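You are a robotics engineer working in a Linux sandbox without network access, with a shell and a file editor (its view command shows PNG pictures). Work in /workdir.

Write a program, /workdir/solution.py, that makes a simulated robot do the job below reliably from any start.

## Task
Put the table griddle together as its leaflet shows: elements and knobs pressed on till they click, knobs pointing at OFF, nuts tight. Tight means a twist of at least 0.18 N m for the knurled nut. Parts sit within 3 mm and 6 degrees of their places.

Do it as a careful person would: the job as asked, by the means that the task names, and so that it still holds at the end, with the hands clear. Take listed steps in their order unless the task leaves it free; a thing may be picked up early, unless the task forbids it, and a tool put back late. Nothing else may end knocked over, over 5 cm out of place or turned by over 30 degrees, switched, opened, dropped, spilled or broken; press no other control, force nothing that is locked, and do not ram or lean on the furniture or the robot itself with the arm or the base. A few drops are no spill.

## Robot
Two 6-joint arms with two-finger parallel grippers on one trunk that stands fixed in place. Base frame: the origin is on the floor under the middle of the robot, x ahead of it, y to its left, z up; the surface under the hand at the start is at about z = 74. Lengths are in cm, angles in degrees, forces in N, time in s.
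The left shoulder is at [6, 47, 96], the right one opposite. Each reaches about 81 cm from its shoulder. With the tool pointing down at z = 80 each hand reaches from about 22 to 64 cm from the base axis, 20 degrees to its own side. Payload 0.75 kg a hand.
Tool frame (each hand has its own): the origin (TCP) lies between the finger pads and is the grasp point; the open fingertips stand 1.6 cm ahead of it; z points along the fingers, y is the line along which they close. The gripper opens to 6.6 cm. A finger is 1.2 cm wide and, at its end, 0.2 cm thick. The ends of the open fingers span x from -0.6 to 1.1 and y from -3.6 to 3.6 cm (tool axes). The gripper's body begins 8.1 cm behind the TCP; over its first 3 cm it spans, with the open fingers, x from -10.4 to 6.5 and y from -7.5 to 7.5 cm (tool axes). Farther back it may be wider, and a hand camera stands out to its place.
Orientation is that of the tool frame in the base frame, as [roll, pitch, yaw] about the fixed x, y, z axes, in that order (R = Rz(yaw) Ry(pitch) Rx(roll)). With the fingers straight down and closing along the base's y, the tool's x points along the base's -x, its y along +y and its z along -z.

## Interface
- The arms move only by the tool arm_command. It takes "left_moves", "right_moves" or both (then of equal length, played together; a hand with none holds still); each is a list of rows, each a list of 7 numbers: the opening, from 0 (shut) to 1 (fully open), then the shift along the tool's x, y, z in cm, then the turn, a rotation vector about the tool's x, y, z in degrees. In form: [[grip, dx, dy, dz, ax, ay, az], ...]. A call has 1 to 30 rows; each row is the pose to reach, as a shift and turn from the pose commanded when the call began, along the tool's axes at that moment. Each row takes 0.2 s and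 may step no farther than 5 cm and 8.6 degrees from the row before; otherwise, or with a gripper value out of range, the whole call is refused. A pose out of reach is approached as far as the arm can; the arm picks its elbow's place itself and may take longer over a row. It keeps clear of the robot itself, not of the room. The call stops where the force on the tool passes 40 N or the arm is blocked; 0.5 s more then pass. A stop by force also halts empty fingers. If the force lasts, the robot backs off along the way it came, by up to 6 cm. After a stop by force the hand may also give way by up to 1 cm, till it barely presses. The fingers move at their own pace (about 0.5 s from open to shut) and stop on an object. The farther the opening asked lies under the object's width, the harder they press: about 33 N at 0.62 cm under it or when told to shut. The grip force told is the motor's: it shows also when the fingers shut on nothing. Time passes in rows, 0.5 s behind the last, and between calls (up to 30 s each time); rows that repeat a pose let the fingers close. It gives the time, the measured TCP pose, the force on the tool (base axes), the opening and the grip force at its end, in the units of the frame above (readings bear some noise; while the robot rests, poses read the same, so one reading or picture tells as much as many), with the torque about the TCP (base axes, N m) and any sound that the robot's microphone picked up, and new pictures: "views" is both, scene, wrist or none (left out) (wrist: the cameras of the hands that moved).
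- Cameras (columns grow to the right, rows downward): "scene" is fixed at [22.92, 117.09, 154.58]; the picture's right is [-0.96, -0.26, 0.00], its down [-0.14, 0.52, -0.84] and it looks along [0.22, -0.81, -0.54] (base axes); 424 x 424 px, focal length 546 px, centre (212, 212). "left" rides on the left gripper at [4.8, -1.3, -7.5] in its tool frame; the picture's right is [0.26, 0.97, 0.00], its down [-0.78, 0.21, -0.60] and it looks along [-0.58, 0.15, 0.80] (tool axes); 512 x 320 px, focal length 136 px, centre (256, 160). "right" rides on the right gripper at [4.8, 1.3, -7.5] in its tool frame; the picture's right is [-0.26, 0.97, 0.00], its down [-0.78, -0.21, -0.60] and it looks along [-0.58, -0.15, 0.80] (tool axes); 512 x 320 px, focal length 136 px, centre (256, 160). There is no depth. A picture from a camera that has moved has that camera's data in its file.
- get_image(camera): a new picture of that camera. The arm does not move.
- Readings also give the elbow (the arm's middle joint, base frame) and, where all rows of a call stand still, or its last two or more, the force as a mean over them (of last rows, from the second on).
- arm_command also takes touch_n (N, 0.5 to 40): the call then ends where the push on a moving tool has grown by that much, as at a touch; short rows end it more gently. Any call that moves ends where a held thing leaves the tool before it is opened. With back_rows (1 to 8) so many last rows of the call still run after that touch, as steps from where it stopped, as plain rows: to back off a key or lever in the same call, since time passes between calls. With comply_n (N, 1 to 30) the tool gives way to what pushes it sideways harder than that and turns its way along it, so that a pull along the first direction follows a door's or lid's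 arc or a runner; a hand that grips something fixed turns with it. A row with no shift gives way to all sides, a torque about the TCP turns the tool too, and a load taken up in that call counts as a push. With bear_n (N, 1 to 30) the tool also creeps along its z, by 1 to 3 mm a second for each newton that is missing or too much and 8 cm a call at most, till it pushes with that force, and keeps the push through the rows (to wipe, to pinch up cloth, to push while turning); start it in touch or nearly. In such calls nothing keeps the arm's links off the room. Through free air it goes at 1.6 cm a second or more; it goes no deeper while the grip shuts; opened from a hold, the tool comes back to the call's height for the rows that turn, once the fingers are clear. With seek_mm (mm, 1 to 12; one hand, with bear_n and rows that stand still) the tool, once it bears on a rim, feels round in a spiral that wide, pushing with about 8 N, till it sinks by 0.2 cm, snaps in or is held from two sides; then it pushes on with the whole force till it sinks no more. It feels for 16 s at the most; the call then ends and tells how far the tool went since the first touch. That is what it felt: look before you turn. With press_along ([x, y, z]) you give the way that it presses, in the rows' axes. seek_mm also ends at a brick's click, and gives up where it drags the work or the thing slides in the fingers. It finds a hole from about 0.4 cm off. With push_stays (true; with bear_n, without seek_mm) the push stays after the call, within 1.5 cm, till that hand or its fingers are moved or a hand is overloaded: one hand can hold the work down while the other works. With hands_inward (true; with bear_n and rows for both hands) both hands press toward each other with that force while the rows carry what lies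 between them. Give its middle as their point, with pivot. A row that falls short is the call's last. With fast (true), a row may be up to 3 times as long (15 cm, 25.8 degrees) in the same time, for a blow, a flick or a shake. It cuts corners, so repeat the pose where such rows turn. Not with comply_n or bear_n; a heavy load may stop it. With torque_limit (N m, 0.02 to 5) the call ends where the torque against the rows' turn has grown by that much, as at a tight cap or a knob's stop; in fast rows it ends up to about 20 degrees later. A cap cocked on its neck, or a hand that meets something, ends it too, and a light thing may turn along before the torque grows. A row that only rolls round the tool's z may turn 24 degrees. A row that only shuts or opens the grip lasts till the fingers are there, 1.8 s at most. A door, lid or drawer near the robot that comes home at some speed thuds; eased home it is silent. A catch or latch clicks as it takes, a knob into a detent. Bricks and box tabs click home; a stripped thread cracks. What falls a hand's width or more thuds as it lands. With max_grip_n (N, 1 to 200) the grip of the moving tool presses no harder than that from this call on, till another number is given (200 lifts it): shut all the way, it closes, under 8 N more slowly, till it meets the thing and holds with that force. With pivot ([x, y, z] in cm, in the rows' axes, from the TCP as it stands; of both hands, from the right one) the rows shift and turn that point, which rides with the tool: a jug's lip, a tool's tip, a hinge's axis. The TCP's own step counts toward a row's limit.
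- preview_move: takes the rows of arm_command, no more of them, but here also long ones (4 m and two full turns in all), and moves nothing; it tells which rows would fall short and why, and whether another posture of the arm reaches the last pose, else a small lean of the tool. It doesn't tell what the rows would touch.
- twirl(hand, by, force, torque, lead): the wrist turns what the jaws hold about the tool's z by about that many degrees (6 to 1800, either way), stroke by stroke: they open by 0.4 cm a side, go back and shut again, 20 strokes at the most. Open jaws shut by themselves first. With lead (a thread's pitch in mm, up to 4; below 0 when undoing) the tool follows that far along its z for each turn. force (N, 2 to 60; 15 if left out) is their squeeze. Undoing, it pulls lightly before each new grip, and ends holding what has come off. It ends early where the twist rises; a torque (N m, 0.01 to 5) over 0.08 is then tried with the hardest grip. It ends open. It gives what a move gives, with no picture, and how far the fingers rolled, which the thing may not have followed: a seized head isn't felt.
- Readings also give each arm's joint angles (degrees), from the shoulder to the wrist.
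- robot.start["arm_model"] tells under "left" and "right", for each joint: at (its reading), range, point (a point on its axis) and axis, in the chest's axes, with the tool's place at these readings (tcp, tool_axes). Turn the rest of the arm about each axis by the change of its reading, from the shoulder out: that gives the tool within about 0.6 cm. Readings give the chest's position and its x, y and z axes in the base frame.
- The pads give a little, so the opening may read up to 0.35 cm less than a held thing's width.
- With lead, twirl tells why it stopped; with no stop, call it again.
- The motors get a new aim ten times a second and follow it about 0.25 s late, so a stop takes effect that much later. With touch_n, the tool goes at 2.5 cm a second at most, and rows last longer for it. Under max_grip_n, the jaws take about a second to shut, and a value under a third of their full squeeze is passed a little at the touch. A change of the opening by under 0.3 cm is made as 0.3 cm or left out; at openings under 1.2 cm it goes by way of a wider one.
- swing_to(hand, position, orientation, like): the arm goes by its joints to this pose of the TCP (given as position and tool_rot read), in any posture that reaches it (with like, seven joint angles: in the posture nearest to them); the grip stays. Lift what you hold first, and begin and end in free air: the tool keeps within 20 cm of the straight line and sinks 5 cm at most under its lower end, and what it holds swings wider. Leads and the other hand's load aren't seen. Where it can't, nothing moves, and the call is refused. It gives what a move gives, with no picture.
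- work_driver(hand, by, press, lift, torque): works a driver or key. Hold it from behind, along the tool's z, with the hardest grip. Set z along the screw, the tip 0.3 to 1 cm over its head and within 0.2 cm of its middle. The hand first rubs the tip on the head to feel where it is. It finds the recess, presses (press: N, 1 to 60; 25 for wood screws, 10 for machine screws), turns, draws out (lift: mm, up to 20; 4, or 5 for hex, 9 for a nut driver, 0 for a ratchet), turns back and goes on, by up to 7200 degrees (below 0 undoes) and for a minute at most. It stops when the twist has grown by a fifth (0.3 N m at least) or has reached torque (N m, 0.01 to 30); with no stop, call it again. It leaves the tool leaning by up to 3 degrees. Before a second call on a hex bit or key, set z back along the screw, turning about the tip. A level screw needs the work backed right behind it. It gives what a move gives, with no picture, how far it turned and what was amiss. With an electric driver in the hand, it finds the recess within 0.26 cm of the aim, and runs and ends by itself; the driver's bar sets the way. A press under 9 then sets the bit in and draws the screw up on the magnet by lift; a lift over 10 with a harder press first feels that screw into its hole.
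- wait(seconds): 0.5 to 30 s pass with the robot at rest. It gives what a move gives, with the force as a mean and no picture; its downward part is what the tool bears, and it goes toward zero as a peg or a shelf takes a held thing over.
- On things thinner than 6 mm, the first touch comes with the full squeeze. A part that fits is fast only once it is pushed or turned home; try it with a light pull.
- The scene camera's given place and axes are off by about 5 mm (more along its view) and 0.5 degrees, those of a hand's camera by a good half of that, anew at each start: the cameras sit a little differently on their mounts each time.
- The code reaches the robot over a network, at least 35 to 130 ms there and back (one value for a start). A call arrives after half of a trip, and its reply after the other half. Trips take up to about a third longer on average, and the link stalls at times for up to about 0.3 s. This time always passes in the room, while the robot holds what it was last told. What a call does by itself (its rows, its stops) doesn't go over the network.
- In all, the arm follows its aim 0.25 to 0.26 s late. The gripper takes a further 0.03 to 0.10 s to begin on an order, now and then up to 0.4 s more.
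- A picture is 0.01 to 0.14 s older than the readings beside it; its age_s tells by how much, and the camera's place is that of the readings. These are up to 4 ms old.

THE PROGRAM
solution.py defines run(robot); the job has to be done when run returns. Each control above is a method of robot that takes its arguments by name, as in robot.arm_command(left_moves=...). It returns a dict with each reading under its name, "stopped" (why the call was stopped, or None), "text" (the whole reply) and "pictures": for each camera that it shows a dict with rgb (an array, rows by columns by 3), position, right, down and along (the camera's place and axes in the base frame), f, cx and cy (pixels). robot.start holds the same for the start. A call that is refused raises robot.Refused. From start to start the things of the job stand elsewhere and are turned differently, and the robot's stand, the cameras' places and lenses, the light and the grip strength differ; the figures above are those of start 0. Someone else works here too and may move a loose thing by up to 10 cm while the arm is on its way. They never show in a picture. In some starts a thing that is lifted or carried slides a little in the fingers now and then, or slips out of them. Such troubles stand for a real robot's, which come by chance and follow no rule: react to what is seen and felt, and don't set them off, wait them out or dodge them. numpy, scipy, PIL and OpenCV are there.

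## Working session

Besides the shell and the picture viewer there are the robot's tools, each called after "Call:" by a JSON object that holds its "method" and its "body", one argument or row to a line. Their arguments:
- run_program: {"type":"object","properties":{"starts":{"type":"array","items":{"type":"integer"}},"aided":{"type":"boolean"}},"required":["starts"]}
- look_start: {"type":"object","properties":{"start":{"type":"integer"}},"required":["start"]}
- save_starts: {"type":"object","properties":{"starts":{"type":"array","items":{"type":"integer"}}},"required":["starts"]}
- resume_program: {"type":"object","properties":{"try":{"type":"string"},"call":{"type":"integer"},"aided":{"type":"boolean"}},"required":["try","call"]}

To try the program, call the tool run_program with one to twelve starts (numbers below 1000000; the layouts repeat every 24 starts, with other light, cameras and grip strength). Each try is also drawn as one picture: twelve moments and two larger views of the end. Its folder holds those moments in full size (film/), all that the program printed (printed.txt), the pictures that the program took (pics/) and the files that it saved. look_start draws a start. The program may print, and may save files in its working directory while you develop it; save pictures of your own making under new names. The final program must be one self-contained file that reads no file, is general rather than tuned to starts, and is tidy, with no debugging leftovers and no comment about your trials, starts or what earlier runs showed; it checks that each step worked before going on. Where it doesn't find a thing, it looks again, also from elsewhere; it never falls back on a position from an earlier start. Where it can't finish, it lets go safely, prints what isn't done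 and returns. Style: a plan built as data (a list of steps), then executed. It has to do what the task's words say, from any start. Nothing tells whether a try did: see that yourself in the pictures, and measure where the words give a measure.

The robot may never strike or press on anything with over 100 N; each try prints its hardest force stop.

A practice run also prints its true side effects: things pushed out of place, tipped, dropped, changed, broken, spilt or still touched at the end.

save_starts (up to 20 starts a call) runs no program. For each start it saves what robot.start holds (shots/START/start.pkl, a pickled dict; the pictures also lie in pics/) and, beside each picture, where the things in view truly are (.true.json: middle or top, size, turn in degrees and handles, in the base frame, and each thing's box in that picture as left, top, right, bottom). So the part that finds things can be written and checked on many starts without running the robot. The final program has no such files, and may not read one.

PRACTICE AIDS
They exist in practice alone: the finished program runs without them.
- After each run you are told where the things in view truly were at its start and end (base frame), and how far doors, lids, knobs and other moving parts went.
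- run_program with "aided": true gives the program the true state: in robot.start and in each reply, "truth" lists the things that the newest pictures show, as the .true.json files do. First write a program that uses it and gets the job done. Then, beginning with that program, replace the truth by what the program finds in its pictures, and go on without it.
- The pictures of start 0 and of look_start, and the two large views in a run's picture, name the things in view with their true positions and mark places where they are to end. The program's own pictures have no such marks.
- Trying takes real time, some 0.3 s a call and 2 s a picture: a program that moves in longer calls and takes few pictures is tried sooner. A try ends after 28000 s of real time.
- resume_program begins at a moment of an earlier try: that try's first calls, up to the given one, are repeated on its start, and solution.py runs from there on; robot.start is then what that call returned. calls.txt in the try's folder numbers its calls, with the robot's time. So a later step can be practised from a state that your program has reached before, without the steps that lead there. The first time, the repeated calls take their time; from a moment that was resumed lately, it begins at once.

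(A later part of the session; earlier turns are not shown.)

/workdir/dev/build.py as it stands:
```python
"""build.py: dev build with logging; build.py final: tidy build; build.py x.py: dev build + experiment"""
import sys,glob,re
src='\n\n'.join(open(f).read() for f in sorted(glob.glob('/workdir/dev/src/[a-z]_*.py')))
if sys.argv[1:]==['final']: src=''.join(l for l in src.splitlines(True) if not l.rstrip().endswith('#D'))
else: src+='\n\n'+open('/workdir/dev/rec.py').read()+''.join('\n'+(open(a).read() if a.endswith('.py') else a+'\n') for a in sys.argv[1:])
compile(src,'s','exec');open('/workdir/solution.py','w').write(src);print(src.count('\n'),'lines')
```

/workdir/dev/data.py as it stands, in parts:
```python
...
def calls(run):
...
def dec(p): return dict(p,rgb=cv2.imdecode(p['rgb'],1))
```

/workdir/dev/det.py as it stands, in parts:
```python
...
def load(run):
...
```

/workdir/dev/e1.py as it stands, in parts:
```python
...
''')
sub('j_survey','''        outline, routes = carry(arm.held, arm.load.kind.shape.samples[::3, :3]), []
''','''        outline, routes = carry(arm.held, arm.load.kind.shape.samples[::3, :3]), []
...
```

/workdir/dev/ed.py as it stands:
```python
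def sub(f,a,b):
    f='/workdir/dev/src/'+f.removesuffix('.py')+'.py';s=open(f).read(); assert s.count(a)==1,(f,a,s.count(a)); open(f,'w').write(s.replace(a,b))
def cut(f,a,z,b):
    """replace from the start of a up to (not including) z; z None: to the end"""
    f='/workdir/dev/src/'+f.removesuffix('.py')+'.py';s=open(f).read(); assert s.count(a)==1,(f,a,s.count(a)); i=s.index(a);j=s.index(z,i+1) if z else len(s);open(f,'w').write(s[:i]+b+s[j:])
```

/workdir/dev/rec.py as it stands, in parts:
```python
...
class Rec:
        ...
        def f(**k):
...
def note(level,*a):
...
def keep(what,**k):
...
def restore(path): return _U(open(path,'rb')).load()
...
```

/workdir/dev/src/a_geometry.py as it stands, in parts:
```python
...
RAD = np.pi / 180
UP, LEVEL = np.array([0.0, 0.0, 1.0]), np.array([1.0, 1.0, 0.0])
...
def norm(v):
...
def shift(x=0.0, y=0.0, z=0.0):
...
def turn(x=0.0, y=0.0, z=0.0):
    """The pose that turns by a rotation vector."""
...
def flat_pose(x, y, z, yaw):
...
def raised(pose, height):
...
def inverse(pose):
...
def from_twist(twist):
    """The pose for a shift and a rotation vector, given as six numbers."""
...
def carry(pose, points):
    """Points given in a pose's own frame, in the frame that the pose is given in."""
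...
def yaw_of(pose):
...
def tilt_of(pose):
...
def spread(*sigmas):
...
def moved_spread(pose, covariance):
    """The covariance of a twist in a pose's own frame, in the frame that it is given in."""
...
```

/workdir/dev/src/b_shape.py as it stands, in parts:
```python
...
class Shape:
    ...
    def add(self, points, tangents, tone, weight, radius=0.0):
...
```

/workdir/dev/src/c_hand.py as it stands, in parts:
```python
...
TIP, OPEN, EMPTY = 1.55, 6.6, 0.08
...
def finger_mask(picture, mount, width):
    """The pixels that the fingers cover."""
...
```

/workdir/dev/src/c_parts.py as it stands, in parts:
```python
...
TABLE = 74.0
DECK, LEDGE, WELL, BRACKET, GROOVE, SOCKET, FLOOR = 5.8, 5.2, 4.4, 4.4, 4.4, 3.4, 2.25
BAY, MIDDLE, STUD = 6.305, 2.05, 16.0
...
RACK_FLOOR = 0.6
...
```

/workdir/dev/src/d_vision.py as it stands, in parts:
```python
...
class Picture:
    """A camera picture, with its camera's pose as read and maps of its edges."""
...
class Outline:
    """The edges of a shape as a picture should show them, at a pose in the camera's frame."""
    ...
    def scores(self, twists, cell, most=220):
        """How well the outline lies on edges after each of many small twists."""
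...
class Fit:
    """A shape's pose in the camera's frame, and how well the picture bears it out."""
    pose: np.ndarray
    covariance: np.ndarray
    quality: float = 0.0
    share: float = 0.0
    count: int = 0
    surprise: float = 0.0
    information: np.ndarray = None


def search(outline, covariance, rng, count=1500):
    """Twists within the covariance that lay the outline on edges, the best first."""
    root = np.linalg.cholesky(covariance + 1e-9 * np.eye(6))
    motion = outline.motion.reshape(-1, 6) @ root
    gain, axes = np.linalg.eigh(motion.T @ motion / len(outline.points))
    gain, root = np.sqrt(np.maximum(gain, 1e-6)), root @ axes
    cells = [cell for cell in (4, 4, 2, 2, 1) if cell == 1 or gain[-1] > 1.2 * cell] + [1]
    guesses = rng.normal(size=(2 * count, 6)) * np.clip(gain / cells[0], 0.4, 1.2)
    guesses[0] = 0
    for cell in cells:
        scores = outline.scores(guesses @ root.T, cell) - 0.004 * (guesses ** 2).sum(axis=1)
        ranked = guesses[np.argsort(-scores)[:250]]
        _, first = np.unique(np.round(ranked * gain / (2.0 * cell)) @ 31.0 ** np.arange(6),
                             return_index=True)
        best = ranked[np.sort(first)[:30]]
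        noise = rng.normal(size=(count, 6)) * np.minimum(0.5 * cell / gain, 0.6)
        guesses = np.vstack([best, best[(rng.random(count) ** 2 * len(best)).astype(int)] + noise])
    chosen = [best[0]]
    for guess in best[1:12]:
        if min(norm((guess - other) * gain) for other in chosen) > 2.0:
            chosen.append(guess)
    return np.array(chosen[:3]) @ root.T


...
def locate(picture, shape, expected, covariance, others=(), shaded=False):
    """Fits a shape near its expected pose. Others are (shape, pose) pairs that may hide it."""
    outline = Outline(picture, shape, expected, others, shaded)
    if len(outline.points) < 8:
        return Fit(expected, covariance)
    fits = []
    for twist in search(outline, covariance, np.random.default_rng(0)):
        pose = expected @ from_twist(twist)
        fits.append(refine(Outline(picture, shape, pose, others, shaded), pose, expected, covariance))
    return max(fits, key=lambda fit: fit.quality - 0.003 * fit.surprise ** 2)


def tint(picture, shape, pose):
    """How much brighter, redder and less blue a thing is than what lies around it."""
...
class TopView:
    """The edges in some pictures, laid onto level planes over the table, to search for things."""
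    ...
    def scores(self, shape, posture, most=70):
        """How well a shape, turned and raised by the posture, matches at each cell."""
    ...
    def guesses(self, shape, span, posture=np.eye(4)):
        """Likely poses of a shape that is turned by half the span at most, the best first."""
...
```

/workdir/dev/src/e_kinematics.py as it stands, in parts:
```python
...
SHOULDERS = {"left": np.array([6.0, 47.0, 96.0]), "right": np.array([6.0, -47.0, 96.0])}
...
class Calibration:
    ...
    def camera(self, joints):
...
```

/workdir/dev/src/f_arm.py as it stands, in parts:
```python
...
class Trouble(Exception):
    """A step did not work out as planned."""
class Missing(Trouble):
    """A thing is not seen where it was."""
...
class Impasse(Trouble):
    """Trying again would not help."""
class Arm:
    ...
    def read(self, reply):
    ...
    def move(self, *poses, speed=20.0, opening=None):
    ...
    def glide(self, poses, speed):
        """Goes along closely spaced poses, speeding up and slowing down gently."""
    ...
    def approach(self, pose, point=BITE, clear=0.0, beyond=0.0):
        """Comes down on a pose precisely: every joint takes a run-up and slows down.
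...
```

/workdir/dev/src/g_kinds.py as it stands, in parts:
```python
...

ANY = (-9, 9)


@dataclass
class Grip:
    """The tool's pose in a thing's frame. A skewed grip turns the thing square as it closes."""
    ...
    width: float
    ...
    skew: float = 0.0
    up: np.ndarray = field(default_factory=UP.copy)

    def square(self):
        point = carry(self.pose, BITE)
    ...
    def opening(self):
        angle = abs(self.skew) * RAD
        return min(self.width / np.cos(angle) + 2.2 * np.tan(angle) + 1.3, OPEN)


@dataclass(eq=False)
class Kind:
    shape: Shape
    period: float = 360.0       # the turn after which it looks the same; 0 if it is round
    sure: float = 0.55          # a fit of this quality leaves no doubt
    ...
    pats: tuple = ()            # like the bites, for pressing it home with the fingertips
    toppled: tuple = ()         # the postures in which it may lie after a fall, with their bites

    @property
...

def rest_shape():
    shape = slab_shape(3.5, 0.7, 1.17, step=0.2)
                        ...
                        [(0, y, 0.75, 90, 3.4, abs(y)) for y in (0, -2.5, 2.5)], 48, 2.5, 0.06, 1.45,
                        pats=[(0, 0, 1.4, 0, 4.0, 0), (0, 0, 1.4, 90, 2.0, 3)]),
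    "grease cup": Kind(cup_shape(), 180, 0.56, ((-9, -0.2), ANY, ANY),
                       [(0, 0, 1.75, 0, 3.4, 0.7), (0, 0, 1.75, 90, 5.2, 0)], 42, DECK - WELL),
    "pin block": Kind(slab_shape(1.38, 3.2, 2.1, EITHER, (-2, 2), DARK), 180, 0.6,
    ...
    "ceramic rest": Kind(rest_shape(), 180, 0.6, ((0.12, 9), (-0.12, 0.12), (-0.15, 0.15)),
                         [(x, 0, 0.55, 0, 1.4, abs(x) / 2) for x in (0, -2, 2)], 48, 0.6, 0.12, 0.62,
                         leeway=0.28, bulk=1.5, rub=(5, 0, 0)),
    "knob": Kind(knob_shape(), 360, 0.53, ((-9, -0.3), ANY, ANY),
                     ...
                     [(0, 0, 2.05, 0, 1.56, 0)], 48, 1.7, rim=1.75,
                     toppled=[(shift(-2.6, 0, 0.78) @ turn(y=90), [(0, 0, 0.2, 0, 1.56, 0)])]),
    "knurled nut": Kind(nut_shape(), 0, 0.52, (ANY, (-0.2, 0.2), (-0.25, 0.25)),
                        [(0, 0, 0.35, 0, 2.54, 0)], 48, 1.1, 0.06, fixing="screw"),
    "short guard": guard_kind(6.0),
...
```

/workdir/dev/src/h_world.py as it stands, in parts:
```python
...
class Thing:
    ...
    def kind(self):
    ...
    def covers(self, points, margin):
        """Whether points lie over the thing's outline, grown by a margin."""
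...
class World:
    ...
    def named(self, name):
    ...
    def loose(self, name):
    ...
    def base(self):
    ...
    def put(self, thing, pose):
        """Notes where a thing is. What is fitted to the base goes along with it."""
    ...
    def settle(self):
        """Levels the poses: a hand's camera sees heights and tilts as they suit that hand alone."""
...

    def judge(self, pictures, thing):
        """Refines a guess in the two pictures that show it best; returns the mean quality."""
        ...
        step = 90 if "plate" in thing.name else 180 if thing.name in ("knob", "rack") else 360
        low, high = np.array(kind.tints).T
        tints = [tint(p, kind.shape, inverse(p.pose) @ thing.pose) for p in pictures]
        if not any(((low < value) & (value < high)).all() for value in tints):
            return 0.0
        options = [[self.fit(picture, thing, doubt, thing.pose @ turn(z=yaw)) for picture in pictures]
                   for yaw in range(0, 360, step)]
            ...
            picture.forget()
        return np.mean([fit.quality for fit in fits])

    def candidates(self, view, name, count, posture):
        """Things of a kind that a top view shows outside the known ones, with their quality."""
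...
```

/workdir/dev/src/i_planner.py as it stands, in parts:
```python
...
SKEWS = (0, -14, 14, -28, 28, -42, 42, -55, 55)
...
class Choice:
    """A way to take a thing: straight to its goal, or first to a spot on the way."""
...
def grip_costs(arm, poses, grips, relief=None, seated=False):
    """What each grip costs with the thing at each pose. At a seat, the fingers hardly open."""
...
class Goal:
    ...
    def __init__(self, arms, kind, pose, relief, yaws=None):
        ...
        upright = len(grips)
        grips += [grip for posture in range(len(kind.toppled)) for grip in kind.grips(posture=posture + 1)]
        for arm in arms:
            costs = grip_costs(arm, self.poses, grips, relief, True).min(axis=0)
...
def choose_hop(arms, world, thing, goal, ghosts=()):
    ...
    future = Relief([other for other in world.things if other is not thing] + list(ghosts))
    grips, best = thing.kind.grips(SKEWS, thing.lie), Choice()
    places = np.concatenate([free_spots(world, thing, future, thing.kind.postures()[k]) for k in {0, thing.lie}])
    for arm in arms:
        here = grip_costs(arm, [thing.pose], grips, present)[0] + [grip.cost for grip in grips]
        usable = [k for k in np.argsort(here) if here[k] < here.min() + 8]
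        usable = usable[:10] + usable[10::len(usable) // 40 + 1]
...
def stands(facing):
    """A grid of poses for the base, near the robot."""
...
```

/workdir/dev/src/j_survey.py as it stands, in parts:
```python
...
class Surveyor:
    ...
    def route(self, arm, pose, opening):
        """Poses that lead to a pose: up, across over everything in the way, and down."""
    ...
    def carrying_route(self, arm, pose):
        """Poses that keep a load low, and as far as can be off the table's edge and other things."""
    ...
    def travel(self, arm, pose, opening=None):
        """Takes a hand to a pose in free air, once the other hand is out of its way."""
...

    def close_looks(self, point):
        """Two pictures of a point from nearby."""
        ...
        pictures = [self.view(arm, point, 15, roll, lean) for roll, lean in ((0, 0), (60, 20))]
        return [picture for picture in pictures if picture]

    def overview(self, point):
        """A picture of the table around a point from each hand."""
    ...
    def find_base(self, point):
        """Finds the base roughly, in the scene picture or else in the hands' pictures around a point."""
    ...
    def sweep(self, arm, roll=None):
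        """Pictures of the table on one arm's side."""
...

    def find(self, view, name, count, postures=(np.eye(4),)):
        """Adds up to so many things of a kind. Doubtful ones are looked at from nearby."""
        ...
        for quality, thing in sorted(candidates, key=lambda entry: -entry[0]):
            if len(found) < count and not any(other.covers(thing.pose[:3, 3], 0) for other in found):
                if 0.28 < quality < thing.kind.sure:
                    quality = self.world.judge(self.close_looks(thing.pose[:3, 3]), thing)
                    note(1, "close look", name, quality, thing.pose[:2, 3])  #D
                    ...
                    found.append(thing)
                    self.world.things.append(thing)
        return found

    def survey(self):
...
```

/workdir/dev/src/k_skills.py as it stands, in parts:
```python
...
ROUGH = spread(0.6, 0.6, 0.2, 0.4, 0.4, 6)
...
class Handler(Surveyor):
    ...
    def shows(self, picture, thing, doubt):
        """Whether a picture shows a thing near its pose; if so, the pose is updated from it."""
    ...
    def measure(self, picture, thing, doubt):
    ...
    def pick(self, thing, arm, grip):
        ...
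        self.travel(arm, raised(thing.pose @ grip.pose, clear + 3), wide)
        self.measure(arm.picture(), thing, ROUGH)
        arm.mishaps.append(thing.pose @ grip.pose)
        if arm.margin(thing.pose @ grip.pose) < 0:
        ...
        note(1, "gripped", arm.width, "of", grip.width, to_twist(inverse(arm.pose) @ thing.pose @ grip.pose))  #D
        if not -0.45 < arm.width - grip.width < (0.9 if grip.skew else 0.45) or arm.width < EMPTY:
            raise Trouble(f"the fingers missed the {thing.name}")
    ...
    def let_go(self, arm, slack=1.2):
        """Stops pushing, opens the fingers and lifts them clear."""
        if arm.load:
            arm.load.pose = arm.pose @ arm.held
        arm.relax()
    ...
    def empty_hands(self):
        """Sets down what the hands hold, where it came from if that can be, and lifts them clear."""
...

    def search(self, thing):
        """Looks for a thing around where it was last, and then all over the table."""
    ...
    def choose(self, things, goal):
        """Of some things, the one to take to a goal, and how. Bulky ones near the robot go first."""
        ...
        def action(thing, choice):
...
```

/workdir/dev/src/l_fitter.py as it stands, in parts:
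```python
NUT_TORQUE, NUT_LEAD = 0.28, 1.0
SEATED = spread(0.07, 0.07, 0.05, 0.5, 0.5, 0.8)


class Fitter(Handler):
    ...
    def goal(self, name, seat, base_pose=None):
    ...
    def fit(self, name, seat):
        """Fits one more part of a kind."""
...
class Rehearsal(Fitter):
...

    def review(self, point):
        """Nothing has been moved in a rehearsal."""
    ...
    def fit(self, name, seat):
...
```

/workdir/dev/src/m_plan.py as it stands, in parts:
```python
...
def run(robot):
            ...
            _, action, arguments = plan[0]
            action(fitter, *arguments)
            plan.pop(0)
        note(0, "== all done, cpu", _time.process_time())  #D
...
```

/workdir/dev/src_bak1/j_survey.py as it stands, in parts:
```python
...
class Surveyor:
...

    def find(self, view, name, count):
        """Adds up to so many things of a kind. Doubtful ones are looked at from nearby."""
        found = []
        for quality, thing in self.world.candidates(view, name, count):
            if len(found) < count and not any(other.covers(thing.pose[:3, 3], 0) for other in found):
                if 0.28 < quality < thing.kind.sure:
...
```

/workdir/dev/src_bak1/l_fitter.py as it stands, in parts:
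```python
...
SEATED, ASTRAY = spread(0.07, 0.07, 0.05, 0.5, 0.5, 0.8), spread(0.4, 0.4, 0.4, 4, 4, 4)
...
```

```bash
cd /workdir/dev; cat rec.py | head -90; cat where.py | head -30; grep -h "sink 3" -B12 ../runs/03[3-5]*/log.txt | grep -A1 " rub " | grep -o "drop [0-9.]*" | tr '\n' ' '
```

```text
import pickle as _pk, time as _time, traceback as _tb, os as _os
np.set_printoptions(precision=2,suppress=True,linewidth=250)
_R=[]
class Rec:
    """records calls; pictures go to the stream as PNG"""
    def __init__(s,robot,n=0):
        s._r=robot;s.start=robot.start;s.Refused=robot.Refused;s._f=open('calls.pkl','wb');s._n=n;s._log('start',{},robot.start);s.clock=0;s._t=open('log.txt','w');_R[:]=[s]
    def _log(s,n,k,r):
        r=dict(r,n=s._n);r['pictures']={c:dict(p,rgb=cv2.imencode('.png',np.asarray(p['rgb']))[1]) for c,p in (r.get('pictures') or {}).items()}
        _pk.dump((n,k,r),s._f);s._f.flush()
    def __reduce__(s): return (int,())
    def __getattr__(s,n):
        if n.startswith('__'): raise AttributeError(n)
        def f(**k):
            try: r=getattr(s._r,n)(**k)
            except Exception as e: s._n+=1;note(0,'REFUSED',n,e);raise
            s._n+=1;s.clock=r.get('clock',s.clock);s._log(n,k,r)
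            extra=[l for l in r.get('text','').split('\n') if l.strip() and not l.startswith(('clock','left_','right_','chest','left joints','right joints','stops so far','stopped in'))] if n!='get_image' else []
            if r.get('stopped') or extra: note(1,'SAID',n,r.get('stopped') or '',extra)
            return r
        return f
_quiet=[]
def note(level,*a):
    if _quiet and level: level+=2
    a=[round(float(x),2) if isinstance(x,(float,np.floating)) else x for x in a]
    if _R: s=_R[0];print(level,f'[{s._n} {s.clock:.0f}s]',*a,file=s._t,flush=True)
    elif level<=globals().get('LOGLEVEL',1): print(*a)
def keep(what,**k):
    if _R: _pk.dump(('data:'+what,k,{'n':_R[0]._n}),_R[0]._f)
class _P(_pk.Pickler):
    def persistent_id(s,o):
        if isinstance(o,type) and globals().get(o.__name__) is o: return o.__name__
class _U(_pk.Unpickler):
    def persistent_load(s,n): return globals()[n]
def checkpoint(worker,step):
    note(0,'== step',step,'cpu',_time.process_time())
    _P(open(f'state_{step}.pkl','wb')).dump((worker,step,_R[0]._n))
def restore(path): return _U(open(path,'rb')).load()
def resume(robot,path):
    w,step,n=restore(path);robot._n=n;w.robot=robot
    for a in w.arms: a.robot=robot;a.read(robot.start) if a.hand+'_position' in robot.start else 0
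    return w,step

def logfit(self,picture,thing,doubt,fit):
    note(2, "measure", thing.name, "q", fit.quality, "share", fit.share, "surprise", fit.surprise, to_twist(inverse(thing.pose) @ picture.pose @ fit.pose), "sd", np.sqrt(np.diag(fit.covariance)))
    keep("fit", n=picture.n, name=thing.name, pose=fit.pose, q=fit.quality, expected=inverse(picture.pose) @ thing.pose, doubt=doubt, cam=picture.pose, hand=picture.hand, mount=[a.known.mount for a in self.arms], width=[a.width for a in self.arms], others=[(t.name, t.pose) for t in self.world.things if t is not thing])
"""where.py run state x y from to: crops around a table point in all pictures that show it"""
from lib import *
import sys
run=sys.argv[1];F=restore(f'/workdir/runs/{run}/state_2.pkl')[0];p=np.array([float(sys.argv[2]),float(sys.argv[3]),75.]);ims=[];lab=[];R=int(os.environ.get('R',30))
for n,k,r in calls(run):
    if n.startswith('data'):continue
    if n!='get_image': last=r;continue
    if not int(sys.argv[4])<=r['n']<=int(sys.argv[5]):continue
    c,pic=list(r['pictures'].items())[0]
    if c=='scene':continue
    arm=F.arms[c=='right'];arm.read(last);pic=Picture(dec(pic));q=carry(inverse(arm.known.camera(arm.joints)),p);u,v=pic.project(q)
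    if q[2]>2 and 8<u<504 and 8<v<312 and norm(q)<45:
        im=cv2.getRectSubPix(pic.rgb.astype(np.uint8),(2*R,2*R),(float(u),float(v)));ims.append(cv2.resize(im,(180,180),interpolation=cv2.INTER_CUBIC));lab.append(r['n'])
sheet(ims[:32],8,labels=lab[:32]);print(lab)
drop 0.24 drop 0.12 drop 0.24 drop 0.13 drop 0.05 drop 0.26 drop 0.22 drop 0.21 drop 0.17 drop 0.23 drop 0.02 drop 0.09 drop 0.04 drop 0.06 drop 0.16 drop 0.31 drop 0.04 drop 0.03 drop 0.16 drop 0.24 drop 0.19 drop 0.16 drop 0.23 drop 0 
```

```bash
cd /workdir/dev; cat >> lib.py <<'EOF'
def pics(run,F,ns):
    """pictures of a run as the program had them"""
    out={}
    for n,k,r in calls(run):
        if n.startswith('data'):continue
        if n!='get_image': last=r;continue
        if r['n'] not in ns: continue
        c,pic=list(r['pictures'].items())[0];arm=F.arms[c=='right'];arm.read(last);pic=Picture(dec(pic))
        pic.hand,pic.joints,pic.n=c,arm.joints,r['n'];pic.pose=arm.known.camera(arm.joints);pic.covered=finger_mask(pic,arm.known.mount,arm.width);out[r['n']]=pic
    return out
EOF
cat > e.py <<'EOF'
from ed import *
sub('g_kinds', "[(x, 0, 0.55, 0, 1.4,", "[(x, 0, 0.65, 0, 1.4,")
sub('d_vision', '''def search(outline, covariance, rng, count=1500):
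    """Twists within the covariance that lay the outline on edges, the best first."""
    root = np.linalg.cholesky(covariance + 1e-9 * np.eye(6))
    motion = outline.motion.reshape(-1, 6) @ root
    gain, axes = np.linalg.eigh(motion.T @ motion / len(outline.points))
''', '''def search(outlines, covariance, count=1500):
    """Twists within the covariance that lay a shape's outlines in some pictures on edges, the best first."""
    root, rng = np.linalg.cholesky(covariance + 1e-9 * np.eye(6)), np.random.default_rng(0)
    motion = np.concatenate([outline.motion for outline in outlines]).reshape(-1, 6) @ root
    gain, axes = np.linalg.eigh(motion.T @ motion / (len(motion) // 2))
''')
sub('d_vision', '''        scores = outline.scores(guesses @ root.T, cell) - 0.004 * (guesses ** 2).sum(axis=1)
        ranked = guesses[np.argsort(-scores)[:250]]
''', '''        scores = np.mean([outline.scores(guesses @ root.T, cell) for outline in outlines], axis=0)
        ranked = guesses[np.argsort(0.004 * (guesses ** 2).sum(axis=1) - scores)[:250]]
''')
sub('d_vision', "search(outline, covariance, np.random.default_rng(0)):", "search([outline], covariance):")
EOF
python e.py; cat > t.py <<'EOF'
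from lib import *
def askew(world,pictures,thing,guess):
    shape,res=thing.kind.shape,[]
    mid=shift(*shape.samples[:,:3].mean(axis=0))
    def outs(pose):
        o=[Outline(p,shape,inverse(p.pose)@pose,[],True) for p in pictures]
        return [a for a in o if len(a.points)>=8]
    for lean in ((0,0),(25,0),(-25,0),(0,25),(0,-25)):
        pose=guess@mid@turn(*lean)@inverse(mid)
        for doubt in (spread(1,1,1,12,12,12),spread(.3,.3,.3,6,6,4),spread(.1,.1,.1,2,2,1.5)):
            o=outs(pose)
            if o: pose=pose@from_twist(search(o,moved_spread(mid,doubt))[0])
        thing.posture=None
        fits=[world.fit(p,thing,SEATED,pose) for p in pictures]
        res.append((np.mean([f.quality for f in fits]),pose))
        print('  ',lean,[(round(f.quality,2),round(float(f.share),2)) for f in fits],carry(pose,mid[:3,3]),round(yaw_of(pose)),pose[2,:3],round(res[-1][0],2))
    return max(res,key=lambda r:r[0])
F=restore('/workdir/runs/035_start67/state_12.pkl')[0];P=pics('035_start67',F,(542,544,546,548));W=F.world
th=W.loose('side handle')[0];W.things.remove(th)
view=TopView(list(P.values()))
LOGLEVEL=2
for level in (0,FLOOR,DECK):
    for q,c in W.candidates(view,'side handle',1,shift(z=level)):
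        t=time.process_time();print(level,q,c.pose[:3,3]);b=askew(W,[P[542],P[544]],th,c.pose);print(time.process_time()-t)
F=restore('/workdir/runs/035_start69/state_3.pkl')[0];P=pics('035_start69',F,(291,293,295,297,299,301));W=F.world
th=W.loose('ceramic rest')[0]
for ns in ((299,301),(293,295,297),(291,293)):
    print(ns);askew(W,[P[n] for n in ns],th,W.base.pose@shift(BAY,-1.59,FLOOR))
EOF
python t.py
```

```text
2.25 0.5766581193810463 [42.95 11.63 76.22]
   (0, 0) [(0.43, 0.21), (0.49, 0.22)] [43.3  10.36 76.51] -63 [ 0.06 -0.08  0.99] 0.46
   (25, 0) [(0.42, 0.21), (0.48, 0.22)] [43.34 10.37 76.45] -63 [ 0.06 -0.09  0.99] 0.45
   (-25, 0) [(0.42, 0.24), (0.5, 0.24)] [43.5  10.47 76.65] -63 [ 0.06 -0.13  0.99] 0.46
   (0, 25) [(0.37, 0.26), (0.47, 0.23)] [43.55 10.41 75.97] -63 [ 0.1  -0.03  0.99] 0.42
   (0, -25) [(0.37, 0.08), (0.58, 0.08)] [41.83  9.58 77.01] -61 [ 0.48 -0.12  0.87] 0.48
0.44044244
2.25 0.5248176061646769 [46.13  8.89 76.26]
   (0, 0) [(0.64, 0.06), (0.0, 0.0)] [47.07  8.52 75.69] -108 [ 0.1  -0.19  0.98] 0.32
   (25, 0) [(0.69, 0.08), (0.54, 0.07)] [45.86  8.94 75.79] -109 [-0.01  0.28  0.96] 0.61
   (-25, 0) [(0.59, 0.18), (0.34, 0.06)] [46.68  8.59 74.51] -124 [-0.37 -0.82  0.44] 0.47
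   (0, 25) [(0.0, 0.0), (0.0, 0.0)] [47.18  7.86 73.9 ] -120 [-0.75 -0.57  0.34] 0.0
   (0, -25) [(0.35, 0.11), (0.28, 0.1)] [46.03  8.97 74.88] -92 [ 0.26 -0.44  0.86] 0.32
0.2934361430000001
5.8 0.5244018530655803 [45.74 -8.76 79.68]
   (0, 0) [(0.0, 0.0), (0.55, 0.52)] [45.62 -8.18 80.63] 7 [0.1  0.17 0.98] 0.28
   (25, 0) [(0.0, 0.0), (0.57, 0.53)] [45.72 -8.02 80.46] 11 [0.14 0.29 0.95] 0.29
   (-25, 0) [(0.0, 0.0), (0.44, 0.34)] [45.73 -9.35 80.24] 5 [ 0.05 -0.19  0.98] 0.22
   (0, 25) [(0.0, 0.0), (0.75, 0.18)] [49.42 -8.06 78.08] -27 [-0.74 -0.37  0.57] 0.37
   (0, -25) [(0.0, 0.0), (0.6, 0.51)] [45.37 -8.64 80.97] 4 [0.07 0.09 0.99] 0.3
0.21234451599999993
5.8 0.5041758458878209 [41.37 10.92 79.78]
   (0, 0) [(0.59, 0.99), (0.31, 0.99)] [41.31 10.91 80.23] -63 [ 0.02 -0.18  0.98] 0.45
   (25, 0) [(0.42, 0.93), (0.25, 0.94)] [40.94 10.74 81.65] -63 [0.03 0.5  0.87] 0.34
   (-25, 0) [(0.53, 0.98), (0.3, 0.99)] [41.31 10.89 80.22] -63 [ 0.04 -0.18  0.98] 0.42
   (0, 25) [(0.72, 1.0), (0.73, 1.0)] [41.48 10.91 81.41] -66 [-0.66 -0.13  0.74] 0.73
   (0, -25) [(0.54, 0.92), (0.33, 0.96)] [41.34 10.78 79.99] -62 [ 0.25 -0.18  0.95] 0.43
0.4604158279999999
5.8 0.5770132737547058 [ 46.29 -13.13  79.75]
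   (0, 0) [(0.0, 0.0), (0.0, 0.0)] [ 47.49 -13.07  78.14] -11 [-0.19 -0.56  0.8 ] 0.0
   (25, 0) [(0.0, 0.0), (0.8, 0.3)] [ 47.33 -14.29  82.91] -3 [-0.05  0.42  0.91] 0.4
   (-25, 0) [(0.0, 0.0), (0.41, 0.05)] [ 47.07 -11.94  79.24] -18 [-0.33 -0.59  0.74] 0.2
   (0, 25) [(0.0, 0.0), (0.0, 0.0)] [ 47.63 -12.13  79.19] -30 [-0.52 -0.46  0.72] 0.0
   (0, -25) [(0.0, 0.0), (0.51, 0.07)] [ 46.31 -11.23  79.9 ] -8 [ 0.09 -0.67  0.73] 0.26
0.12783059099999994
(299, 301)
   (0, 0) [(0.67, 1.0), (0.82, 0.85)] [ 41.52 -11.4   77.52] -75 [-0.01  0.12  0.99] 0.74
   (25, 0) [(0.75, 1.0), (0.77, 1.0)] [ 41.52 -11.05  77.38] -76 [0.05 0.21 0.98] 0.76
   (-25, 0) [(0.79, 1.0), (0.68, 0.81)] [ 41.34 -11.05  77.44] -75 [-0.02 -0.03  1.  ] 0.73
   (0, 25) [(0.78, 1.0), (0.77, 1.0)] [ 41.49 -11.01  77.44] -75 [-0.05  0.21  0.98] 0.78
   (0, -25) [(0.8, 1.0), (0.77, 1.0)] [ 41.56 -11.02  77.27] -76 [0.02 0.27 0.96] 0.79
(293, 295, 297)
   (0, 0) [(0.8, 1.0), (0.66, 0.81), (0.68, 0.8)] [ 41.61 -10.78  76.45] -75 [-0.01  0.15  0.99] 0.71
   (25, 0) [(0.79, 0.9), (0.76, 0.87), (0.85, 0.85)] [ 41.69 -10.79  76.63] -75 [0.   0.35 0.94] 0.8
   (-25, 0) [(0.83, 0.8), (0.64, 1.0), (0.6, 0.82)] [ 41.55 -10.84  76.56] -76 [0.02 0.07 1.  ] 0.69
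   (0, 25) [(0.84, 1.0), (0.66, 0.83), (0.65, 0.83)] [ 41.58 -10.79  76.62] -76 [-0.04  0.18  0.98] 0.72
   (0, -25) [(0.8, 1.0), (0.65, 0.9), (0.66, 0.88)] [ 41.55 -10.79  76.74] -76 [0.15 0.17 0.97] 0.7
(291, 293)
   (0, 0) [(0.75, 0.87), (0.81, 0.89)] [ 41.66 -10.76  76.61] -75 [0.05 0.32 0.95] 0.78
   (25, 0) [(0.81, 0.95), (0.83, 0.93)] [ 41.66 -10.74  76.68] -75 [0.03 0.35 0.94] 0.82
   (-25, 0) [(0.64, 0.83), (0.77, 0.93)] [ 41.39 -10.88  76.85] -75 [-0.05 -0.11  0.99] 0.7
   (0, 25) [(0.58, 0.82), (0.81, 0.82)] [ 41.61 -10.77  76.5 ] -76 [-0.02  0.22  0.98] 0.69
   (0, -25) [(0.81, 0.85), (0.81, 0.87)] [ 41.68 -10.77  76.59] -75 [0.02 0.36 0.93] 0.81
```

```bash
cd /workdir/dev; cat src/a_geometry.py | sed -n 1,104p
```

```text
import heapq
import itertools
import re
from contextlib import suppress
from copy import deepcopy
from dataclasses import dataclass, field
from functools import cache, lru_cache

import cv2
import numpy as np
from scipy.spatial.transform import Rotation

cv2.setNumThreads(1)

# --------------------------------------------------------------------------------------
# Geometry. Poses are 4x4 matrices, lengths are in cm and angles in degrees.
# --------------------------------------------------------------------------------------

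RAD = np.pi / 180
UP, LEVEL = np.array([0.0, 0.0, 1.0]), np.array([1.0, 1.0, 0.0])


def unit(v):
    v = np.asarray(v, float)
    return v / (np.linalg.norm(v, axis=-1, keepdims=True) + 1e-12)


def norm(v):
    return float(np.linalg.norm(v))


def wrap(angle, period=360.0):
    return (angle + period / 2) % period - period / 2


def shift(x=0.0, y=0.0, z=0.0):
    pose = np.eye(4)
    pose[:3, 3] = x, y, z
    return pose


def turn(x=0.0, y=0.0, z=0.0):
    """The pose that turns by a rotation vector."""
    pose = np.eye(4)
    pose[:3, :3] = cv2.Rodrigues(np.array([x, y, z], float) * RAD)[0]
    return pose


def flat_pose(x, y, z, yaw):
    return shift(x, y, z) @ turn(z=yaw)


def raised(pose, height):
    return shift(z=height) @ pose


def inverse(pose):
    out = np.eye(4)
    out[:3, :3] = pose[:3, :3].T
    out[:3, 3] = -pose[:3, :3].T @ pose[:3, 3]
    return out


def from_twist(twist):
    """The pose for a shift and a rotation vector, given as six numbers."""
    pose = turn(*twist[3:])
    pose[:3, 3] = twist[:3]
    return pose


def to_twist(pose):
    return np.r_[pose[:3, 3], Rotation.from_matrix(pose[:3, :3]).as_rotvec(degrees=True)]


def carry(pose, points):
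    """Points given in a pose's own frame, in the frame that the pose is given in."""
    offset = pose[:3, 3] if pose.ndim == 2 else pose[..., None, :3, 3]
    return np.asarray(points, float) @ np.swapaxes(pose[..., :3, :3], -1, -2) + offset


def yaw_of(pose):
    return np.arctan2(pose[1, 0] - pose[0, 1], pose[0, 0] + pose[1, 1]) / RAD


def tilt_of(pose):
    return np.arccos(np.clip(pose[2, 2], -1, 1)) / RAD


def adjoint(pose):
    """Maps a small twist in a pose's own frame to the frame that the pose is given in."""
    rot, out = pose[:3, :3], np.zeros((6, 6))
    out[:3, :3] = out[3:, 3:] = rot
    out[:3, 3:] = np.cross(pose[:3, 3], rot.T).T * RAD
    return out


def spread(*sigmas):
    return np.diag(np.square(np.array(sigmas, float)))


def moved_spread(pose, covariance):
    """The covariance of a twist in a pose's own frame, in the frame that it is given in."""
    mapping = adjoint(pose)
    return mapping @ covariance @ mapping.T
```

```bash
cd /workdir/dev; cat > e.py <<'EOF'
from ed import *
# kinds
sub('g_kinds', '''    up: np.ndarray = field(default_factory=UP.copy)
''', '''    up: np.ndarray = field(default_factory=UP.copy)
    slack: float = SLACK
''')
sub('g_kinds', '''ANY = (-9, 9)
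''', '''ANY = (-9, 9)
SLACK, TIGHT = 1.3, 0.6  # how much wider than a thing the fingers open: as a rule, and where room is short
''')
sub('g_kinds', "2.2 * np.tan(angle) + 1.3, OPEN)", "2.2 * np.tan(angle) + self.slack, OPEN)")
sub('g_kinds', '''def rest_shape():''', '''def on_side(middle, height, yaw=0):
    """The posture of a thing that lies with its top toward x. Middle is half its height when it stands."""
    return shift(-middle, 0, height / 2) @ turn(y=90) @ turn(z=yaw)


def rest_shape():''')
sub('g_kinds', "pats=[(0, 0, 1.4, 0, 4.0, 0), (0, 0, 1.4, 90, 2.0, 3)]),", "pats=[(0, 0, 1.4, 0, 4.0, 0), (0, 0, 1.4, 90, 2.0, 3)], toppled=[(on_side(0.7, 3.4), [])]),")
sub('g_kinds', "42, DECK - WELL),", """42, DECK - WELL,
                       toppled=[(on_side(1.4, 3.4, 90), [(0.9, 0, 1.2, 0, 5.2, 0)]),
                                (on_side(1.4, 5.2), [(0.9, 0, 2.1, 0, 3.4, 0)])]),""")
sub('g_kinds', "leeway=0.28, bulk=1.5, rub=(5, 0, 0)),", "leeway=0.28, bulk=1.5, rub=(5, 0, 0), toppled=[(on_side(0.585, 1.4, 90), [])]),")
sub('g_kinds', "(shift(-2.6, 0, 0.78) @ turn(y=90), [", "(on_side(2.6, 1.56), [")
sub('g_kinds', '''48, 1.1, 0.06, fixing="screw"),''', '''48, 1.1, 0.06, fixing="screw",
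                        toppled=[(on_side(0.65, 2.5), [(0.35, 0, 0.45, 0, 2.54, 0)])]),''')
sub('g_kinds', "Middle is half its height when it stands.", "Middle is how far up it the origin is put.")
sub('g_kinds', "with their bites\n", "with their bites, if any\n")
# planner
sub('i_planner', '''        grips += [grip for posture in range(len(kind.toppled)) for grip in kind.grips(posture=posture + 1)]
''', '''        if kind.fixing != "screw":
            grips += [grip for posture in range(len(kind.toppled)) for grip in kind.grips(posture=posture + 1)]
''')
sub('i_planner', '''    grips, best = thing.kind.grips(SKEWS, thing.lie), Choice()
''', '''    grips, best = thing.kind.grips(SKEWS, thing.lie), Choice()
    if thing.home is not None:
        grips += [replace(grip, pose=shift(*higher * grip.up) @ grip.pose, cost=grip.cost + 8 + 10 * higher, slack=TIGHT)
                  for grip in grips if not grip.skew for higher in (0, 0.25)]
''')
sub('a_geometry', "import dataclass, field", "import dataclass, field, replace")
# world
sub('h_world', '''    def judge(self, pictures, thing):''', '''    def tint_suits(self, pictures, thing):
        """Whether a thing has its kind's colour in any picture. The base around it may be bright or dark."""
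        low, high = np.array(thing.kind.tints).T + np.outer((-0.45, 0.45), (self.base.covers(thing.middle, 0), 0, 0))
        tints = [tint(picture, thing.kind.shape, inverse(picture.pose) @ thing.pose) for picture in pictures]
        return any(((low < value) & (value < high)).all() for value in tints)

    def judge(self, pictures, thing):''')
cut('h_world', '''        low, high = np.array(kind.tints).T
''', '''            return 0.0
''', '''        if not self.tint_suits(pictures, thing):
''')
sub('h_world', '''        return np.mean([fit.quality for fit in fits])
''', '''        return np.mean([fit.evidence for fit in fits])

    def judge_slanted(self, pictures, thing):
        """Refines a guess for a thing that may lie at any slant, in all pictures at once."""
        shape, results = thing.kind.shape, [(0.0, thing.pose)]
        middle = shift(*shape.samples[:, :3].mean(axis=0))
        doubt = moved_spread(middle, spread(0.9, 0.9, 0.9, 12, 12, 12))
        for lean in itertools.product((0, -28, 28), repeat=2) if pictures else ():
            pose = results[0][1] @ middle @ turn(*lean) @ inverse(middle)
            for scale in (1, 0.4, 0.15):
                outlines = [Outline(picture, shape, inverse(picture.pose) @ pose, (), True) for picture in pictures]
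                outlines = [outline for outline in outlines if outline.share > 0.2]
                pose = pose @ from_twist(search(outlines, doubt * scale ** 2)[0]) if outlines else pose
            results.append((np.mean([self.fit(picture, thing, EXACT, pose).evidence for picture in pictures]), pose))
        quality, thing.pose = max(results, key=lambda result: result[0])
        return quality * self.tint_suits(pictures, thing)
''')
sub('h_world', '''

@dataclass(eq=False)
class Thing:''', '''
EXACT = spread(0.07, 0.07, 0.05, 0.5, 0.5, 0.8)


@dataclass(eq=False)
class Thing:''')
s=open('src/l_fitter.py').read().replace("SEATED = spread(0.07, 0.07, 0.05, 0.5, 0.5, 0.8)\n","").replace("SEATED","EXACT");open('src/l_fitter.py','w').write(s)
sub('d_vision', '''    information: np.ndarray = None
''', '''    information: np.ndarray = None

    @property
    def evidence(self):
        """The quality, discounted where little of the shape is in sight."""
        return self.quality * min(self.share / 0.35, 1)
''')
# survey
cut('j_survey', "    def close_looks(self, point):", "        return [picture for picture in pictures if picture]", '''    def close_looks(self, thing):
        """Pictures of a thing from nearby, from several sides."""
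        arm = min(self.arms, key=lambda arm: norm(thing.middle - SHOULDERS[arm.hand]))
        distance = 14 + 0.25 * norm(np.ptp(thing.kind.shape.samples[:, :3], axis=0))
        pictures = [self.view(arm, thing.middle, distance, *angles) for angles in ((0, 0), (60, 20), (-50, 0, 15))]
''')
cut('j_survey', "    def find(self, view, name, count, postures", "            if len(found) < count", '''    def find(self, view, name, count):
        """Adds up to so many things of a kind. Doubtful ones are looked at from nearby."""
        found = []
        for quality, thing in sorted(self.world.candidates(view, name, count, np.eye(4)), key=lambda entry: -entry[0]):
''')
sub('j_survey', "self.close_looks(thing.pose[:3, 3])", "self.close_looks(thing)")
sub('j_survey', '''                    self.world.things.append(thing)
        return found
''', '''                    self.world.things.append(thing)
''')
# skills
cut('k_skills', "    def search(self, thing):", "    def review(self, point):", '''    def examine(self, guesses):
        """Looks from nearby at some guesses for one spot, as they are and at a slant; returns the best."""
        looks, results = self.close_looks(max(guesses, key=lambda guess: guess.middle[2])), []
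        for guess in guesses:
            slanted = Thing(guess.name, guess.pose, posture=None)
            results += [(self.world.judge(looks, guess), guess), (self.world.judge_slanted(looks, slanted) - 0.06, slanted)]
        note(1, "examine", [(round(float(q), 2), *t.middle.round(1).tolist(), round(tilt_of(t.pose))) for q, t in results])  #D
        for p in looks: keep("fit", n=p.n, name=guesses[0].name, pose=inverse(p.pose) @ max(results, key=lambda r: r[0])[1].pose)  #D
        return max(results, key=lambda result: result[0])

    def search(self, thing):
        """Looks for a thing around where it was last, and then all over the table."""
        world, point, pictures = self.world, np.r_[thing.pose[:2, 3], TABLE], []
        near, far = sorted(self.arms, key=lambda arm: norm(point - SHOULDERS[arm.hand]))
        levels = (0, FLOOR, BRACKET, DECK) if world.base.covers(point, 8) else (0,)
        postures = [raised(posture, level) for level in levels for posture in thing.kind.postures()]
        world.things.remove(thing)
        try:
            for arm, roll in ((None, 0), (near, None), (far, None), (near, 70), (far, 70)):
                pictures += self.sweep(arm, roll) if arm else filter(
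                    None, [self.view(near, point + max(levels) / 2 * UP, 24, roll) for roll in (-50, 50)])
                view = TopView(pictures)
                found = [entry for posture in postures if pictures for entry in world.candidates(view, thing.name, 1, posture)]
                guesses = [guess for quality, guess in sorted(found, key=lambda entry: -entry[0]) if quality > 0.28]
                for _ in range(3):
                    nearby = [guess for guess in guesses if norm((guess.middle - guesses[0].middle)[:2]) < 3]
                    guesses = [guess for guess in guesses if guess not in nearby]
                    quality, best = self.examine(nearby) if nearby else (0, None)
                    if quality > thing.kind.sure:
                        thing.pose, thing.posture = best.pose, best.posture
                        note(0, "FOUND", thing.name, thing.pose[:3, 3], tilt_of(thing.pose), "slanted" if thing.posture is None else "")  #D
                        return
            raise Impasse(f"the {thing.name} was not found again")
        finally:
            world.things.append(thing)

    def tip_over(self, thing):
        """Tips a thing that stands on a narrow side with a fingertip, so that it lies flat again."""
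        heights = carry(thing.pose, thing.kind.shape.samples[:, :3])[:, 2]
        grips = Kind(None, bites=[(0, 0, heights.max() - 0.5, 90, 0, 0)], lean=30).grips()
        relief, bearing, options = self.world.relief(thing), np.arctan2(*thing.pose[1::-1, 2]) / RAD, []
        for arm, yaw in itertools.product(self.arms, (bearing, bearing + 180)):
            ends = np.array([flat_pose(*thing.middle[:2], 0, yaw) @ shift(x) for x in (-1.8, 1.4)])
            costs = grip_costs(arm, ends, grips, relief).sum(axis=0) + [grip.cost for grip in grips]
            options.append((costs.min(), arm, ends @ grips[costs.argmin()].pose))
        cost, arm, ends = min(options, key=lambda option: option[0])
        note(0, "TIP OVER", thing.name, cost, arm.hand)  #D
        if np.isinf(cost):
            raise Impasse(f"the {thing.name} stands on its side where it can't be tipped back")
        ends = inverse(thing.pose) @ ends
        self.travel(arm, raised(thing.pose @ ends[0], 3), 0.1)
        self.measure(arm.picture(), thing, ROUGH)
        arm.approach(thing.pose @ ends[0], clear=1.5)
        arm.move(thing.pose @ ends[1], speed=3)
        arm.move(raised(arm.pose, 4))

    def find_again(self, thing):
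        """Finds out where a thing is now."""
        world = self.world
        if thing is world.base:
            world.put(thing, self.find_base(thing.pose[:3, 3]))
            for picture in self.overview(thing.pose[:3, 3]):
                self.measure(picture, thing, ROUGH * 4)
        elif thing.posture is None and world.base.covers(thing.pose[:3, 3], 1):
            if world.judge_slanted(self.close_looks(thing), thing) < thing.kind.sure + 0.04:
                self.search(thing)
            else: note(0, "FOUND at once", thing.name, thing.pose[:3, 3], tilt_of(thing.pose))  #D
        elif "guard" in thing.name:
            rack = world.named("rack")[0]
            before = inverse(rack.pose)
            self.search(rack)
            for other in world.things:
                if "guard" in other.name and other.seat is None:
                    other.pose, other.posture = rack.pose @ before @ other.pose, shift(z=RACK_FLOOR)
        else:
            self.search(thing)
        if thing.lie and not thing.kind.grips(posture=thing.lie):
            self.tip_over(thing)
            raise Missing(thing)

''')
sub('k_skills', '''        self.measure(arm.picture(), thing, ROUGH)
        arm.mishaps''', '''        self.measure(arm.picture(), thing, ASTRAY if thing.posture is None else ROUGH)
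        arm.mishaps''')
sub('k_skills', "if not -0.45 < arm.width", "if not -0.27 < arm.width")
# drop bench
sub('j_survey', '''        if arm.load:
            arm.glide(''', '''        if arm.load: bench_drop(self, arm, pose)  #D
        if arm.load:
            arm.glide(''')
sub('m_plan', '''            action(fitter, *arguments)
''', '''            action = bench_step(action)  #D
            action(fitter, *arguments)
''')
EOF
python e.py; cat >> rec.py <<'EOF'
_bench={'rng':None,'done':set()}
def bench_drop(self,arm,pose):
    if 'DROP' not in globals() or 'guard' in arm.load.name or id(arm.load) in _bench['done']: return
    if _bench['rng'] is None: _bench['rng']=np.random.default_rng(int(abs(self.world.corner[1,3])*1000))
    rng=_bench['rng'];route=self.carrying_route(arm,pose)
    over=[k for k,p in enumerate(route) if self.world.base.covers(carry(p@arm.held,arm.load.kind.shape.samples[:,:3]),0).any()]
    if not over or rng.random()>DROP: return
    _bench['done'].add(id(arm.load));k=max(over[int(rng.random()*len(over))],1)
    arm.glide(route[:k+1],10);note(0,'BENCH DROP',arm.load.name,(inverse(self.world.base.pose)@arm.pose@arm.held)[:3,3])
    with suppress(Trouble): arm.grip(arm.width+1.0)
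    arm.opening=0
    raise Trouble('dropped')
def bench_step(action):
    if 'DROP' not in globals(): return action
    def f(fitter,*a):
        try: action(fitter,*a)
        except Impasse as e:
            note(0,'BENCH FAIL',e)
            with suppress(Trouble): fitter.empty_hands()
    return f
EOF
grep -h "gripped" ../runs/03*/log.txt | awk '{d=$5-$7; printf "%.2f %s\n", d, $7}' | sort -n | uniq -c | head -12; sed -i 's/^grep/grep/' tr.sh; cat tr.sh; python build.py DROP=0.8
```

```text
      3 -1.40 1.4
      2 -0.14 2.54
      4 -0.14 3.4
     21 -0.13 1.4
      8 -0.13 1.56
      6 -0.13 2.54
     19 -0.13 3.4
      5 -0.13 5.2
     17 -0.12 1.4
     21 -0.12 1.56
      8 -0.12 2.54
     32 -0.12 3.4
# tr.sh runprefix : troubles
for d in ../runs/$1*; do echo "--- $d"; grep "TROUBLE\|STOPPED\|all done\|FOUND\|SLID True\|${2:-XXX}" $d/log.txt | sed 's/  */ /g; s/\[ /[/g; s/^[0-9] //; s/the arm stopped (stopped in//; s/; the commanded.*//' | cut -c1-${W:-150}; done
2855 lines
```

```bash
cd /workdir/dev; cat > t.py <<'EOF'
from lib import *
LOGLEVEL=2
F=restore('/workdir/runs/035_start67/state_12.pkl')[0];P=pics('035_start67',F,(542,544,546,548,790));W=F.world
th=[t for t in W.loose('side handle') if t.pose[0,3]<45][0];th.pose=shift(41,11,83);th.posture=None;th.home=th.pose
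seq=[P[542],P[544],None,P[546],P[548]]+[P[542],P[544],None]*3
F.view=lambda *a:seq.pop(0)
t=time.process_time();F.find_again(th);print(time.process_time()-t)
seat=shift(-STUD,MIDDLE,BRACKET)
th2,c=F.choose([th],F.goal('side handle',seat));print(c.cost,c.arm.hand,c.grip.slack,c.spot is not None,tilt_of(th.pose@c.grip.pose),time.process_time()-t)
F=restore('/workdir/runs/035_start69/state_3.pkl')[0];P=pics('035_start69',F,(291,293,295,297,299,301));W=F.world
th=W.loose('ceramic rest')[0];seat=shift(BAY,-1.59,FLOOR);F.shows(P[293],W.base,ROUGH);th.pose=th.home=W.base.pose@seat;th.posture=None
seq=[P[293],P[295],P[297]];F.view=lambda *a:seq.pop(0)
t=time.process_time();F.find_again(th);W.settle()
th2,c=F.choose([th],F.goal(th.name,seat));print(c.cost,c.arm.hand,c.grip.slack,c.spot is not None,tilt_of(th.pose@c.grip.pose),time.process_time()-t)
EOF
python t.py 2>&1 | cut -c1-250
```

```text
examine [(0.46, 41.4, 10.9, 80.7, 0), (0.67, 41.5, 10.9, 81.2, 42), (0.46, 41.9, 11.1, 79.2, 0), (0.67, 41.5, 10.9, 81.4, 42), (0.52, 42.9, 11.6, 77.0, 0), (0.3, 43.5, 10.5, 77.1, 13), (0.36, 39.2, 9.8, 79.3, 0), (0.67, 41.5, 10.9, 81.2, 42)]
FOUND side handle [41.18 11.34 80.66] 42.12 slanted
8.413802970999999
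choose 0.05 [(inf, None), (11.0, 'right')]
10.95624638135271 right 1.3 True 138.083617340869 8.911273927
FOUND at once ceramic rest [ 41.93 -10.75  76.2 ] 23.46
choose 0.81 [(inf, None), (inf, None)]
Traceback (most recent call last):
  File "/workdir/dev/t.py", line 14, in <module>
    th2,c=F.choose([th],F.goal(th.name,seat));print(c.cost,c.arm.hand,c.grip.slack,c.spot is not None,tilt_of(th.pose@c.grip.pose),time.process_time()-t)
          ~~~~~~~~^^^^^^^^^^^^^^^^^^^^^^^^^^^
  File "/workdir/dev/src/k_skills.py", line 259, in choose
    raise Impasse(f"no grip takes the {thing.name} to its place")
lib.Impasse: no grip takes the ceramic rest to its place
```

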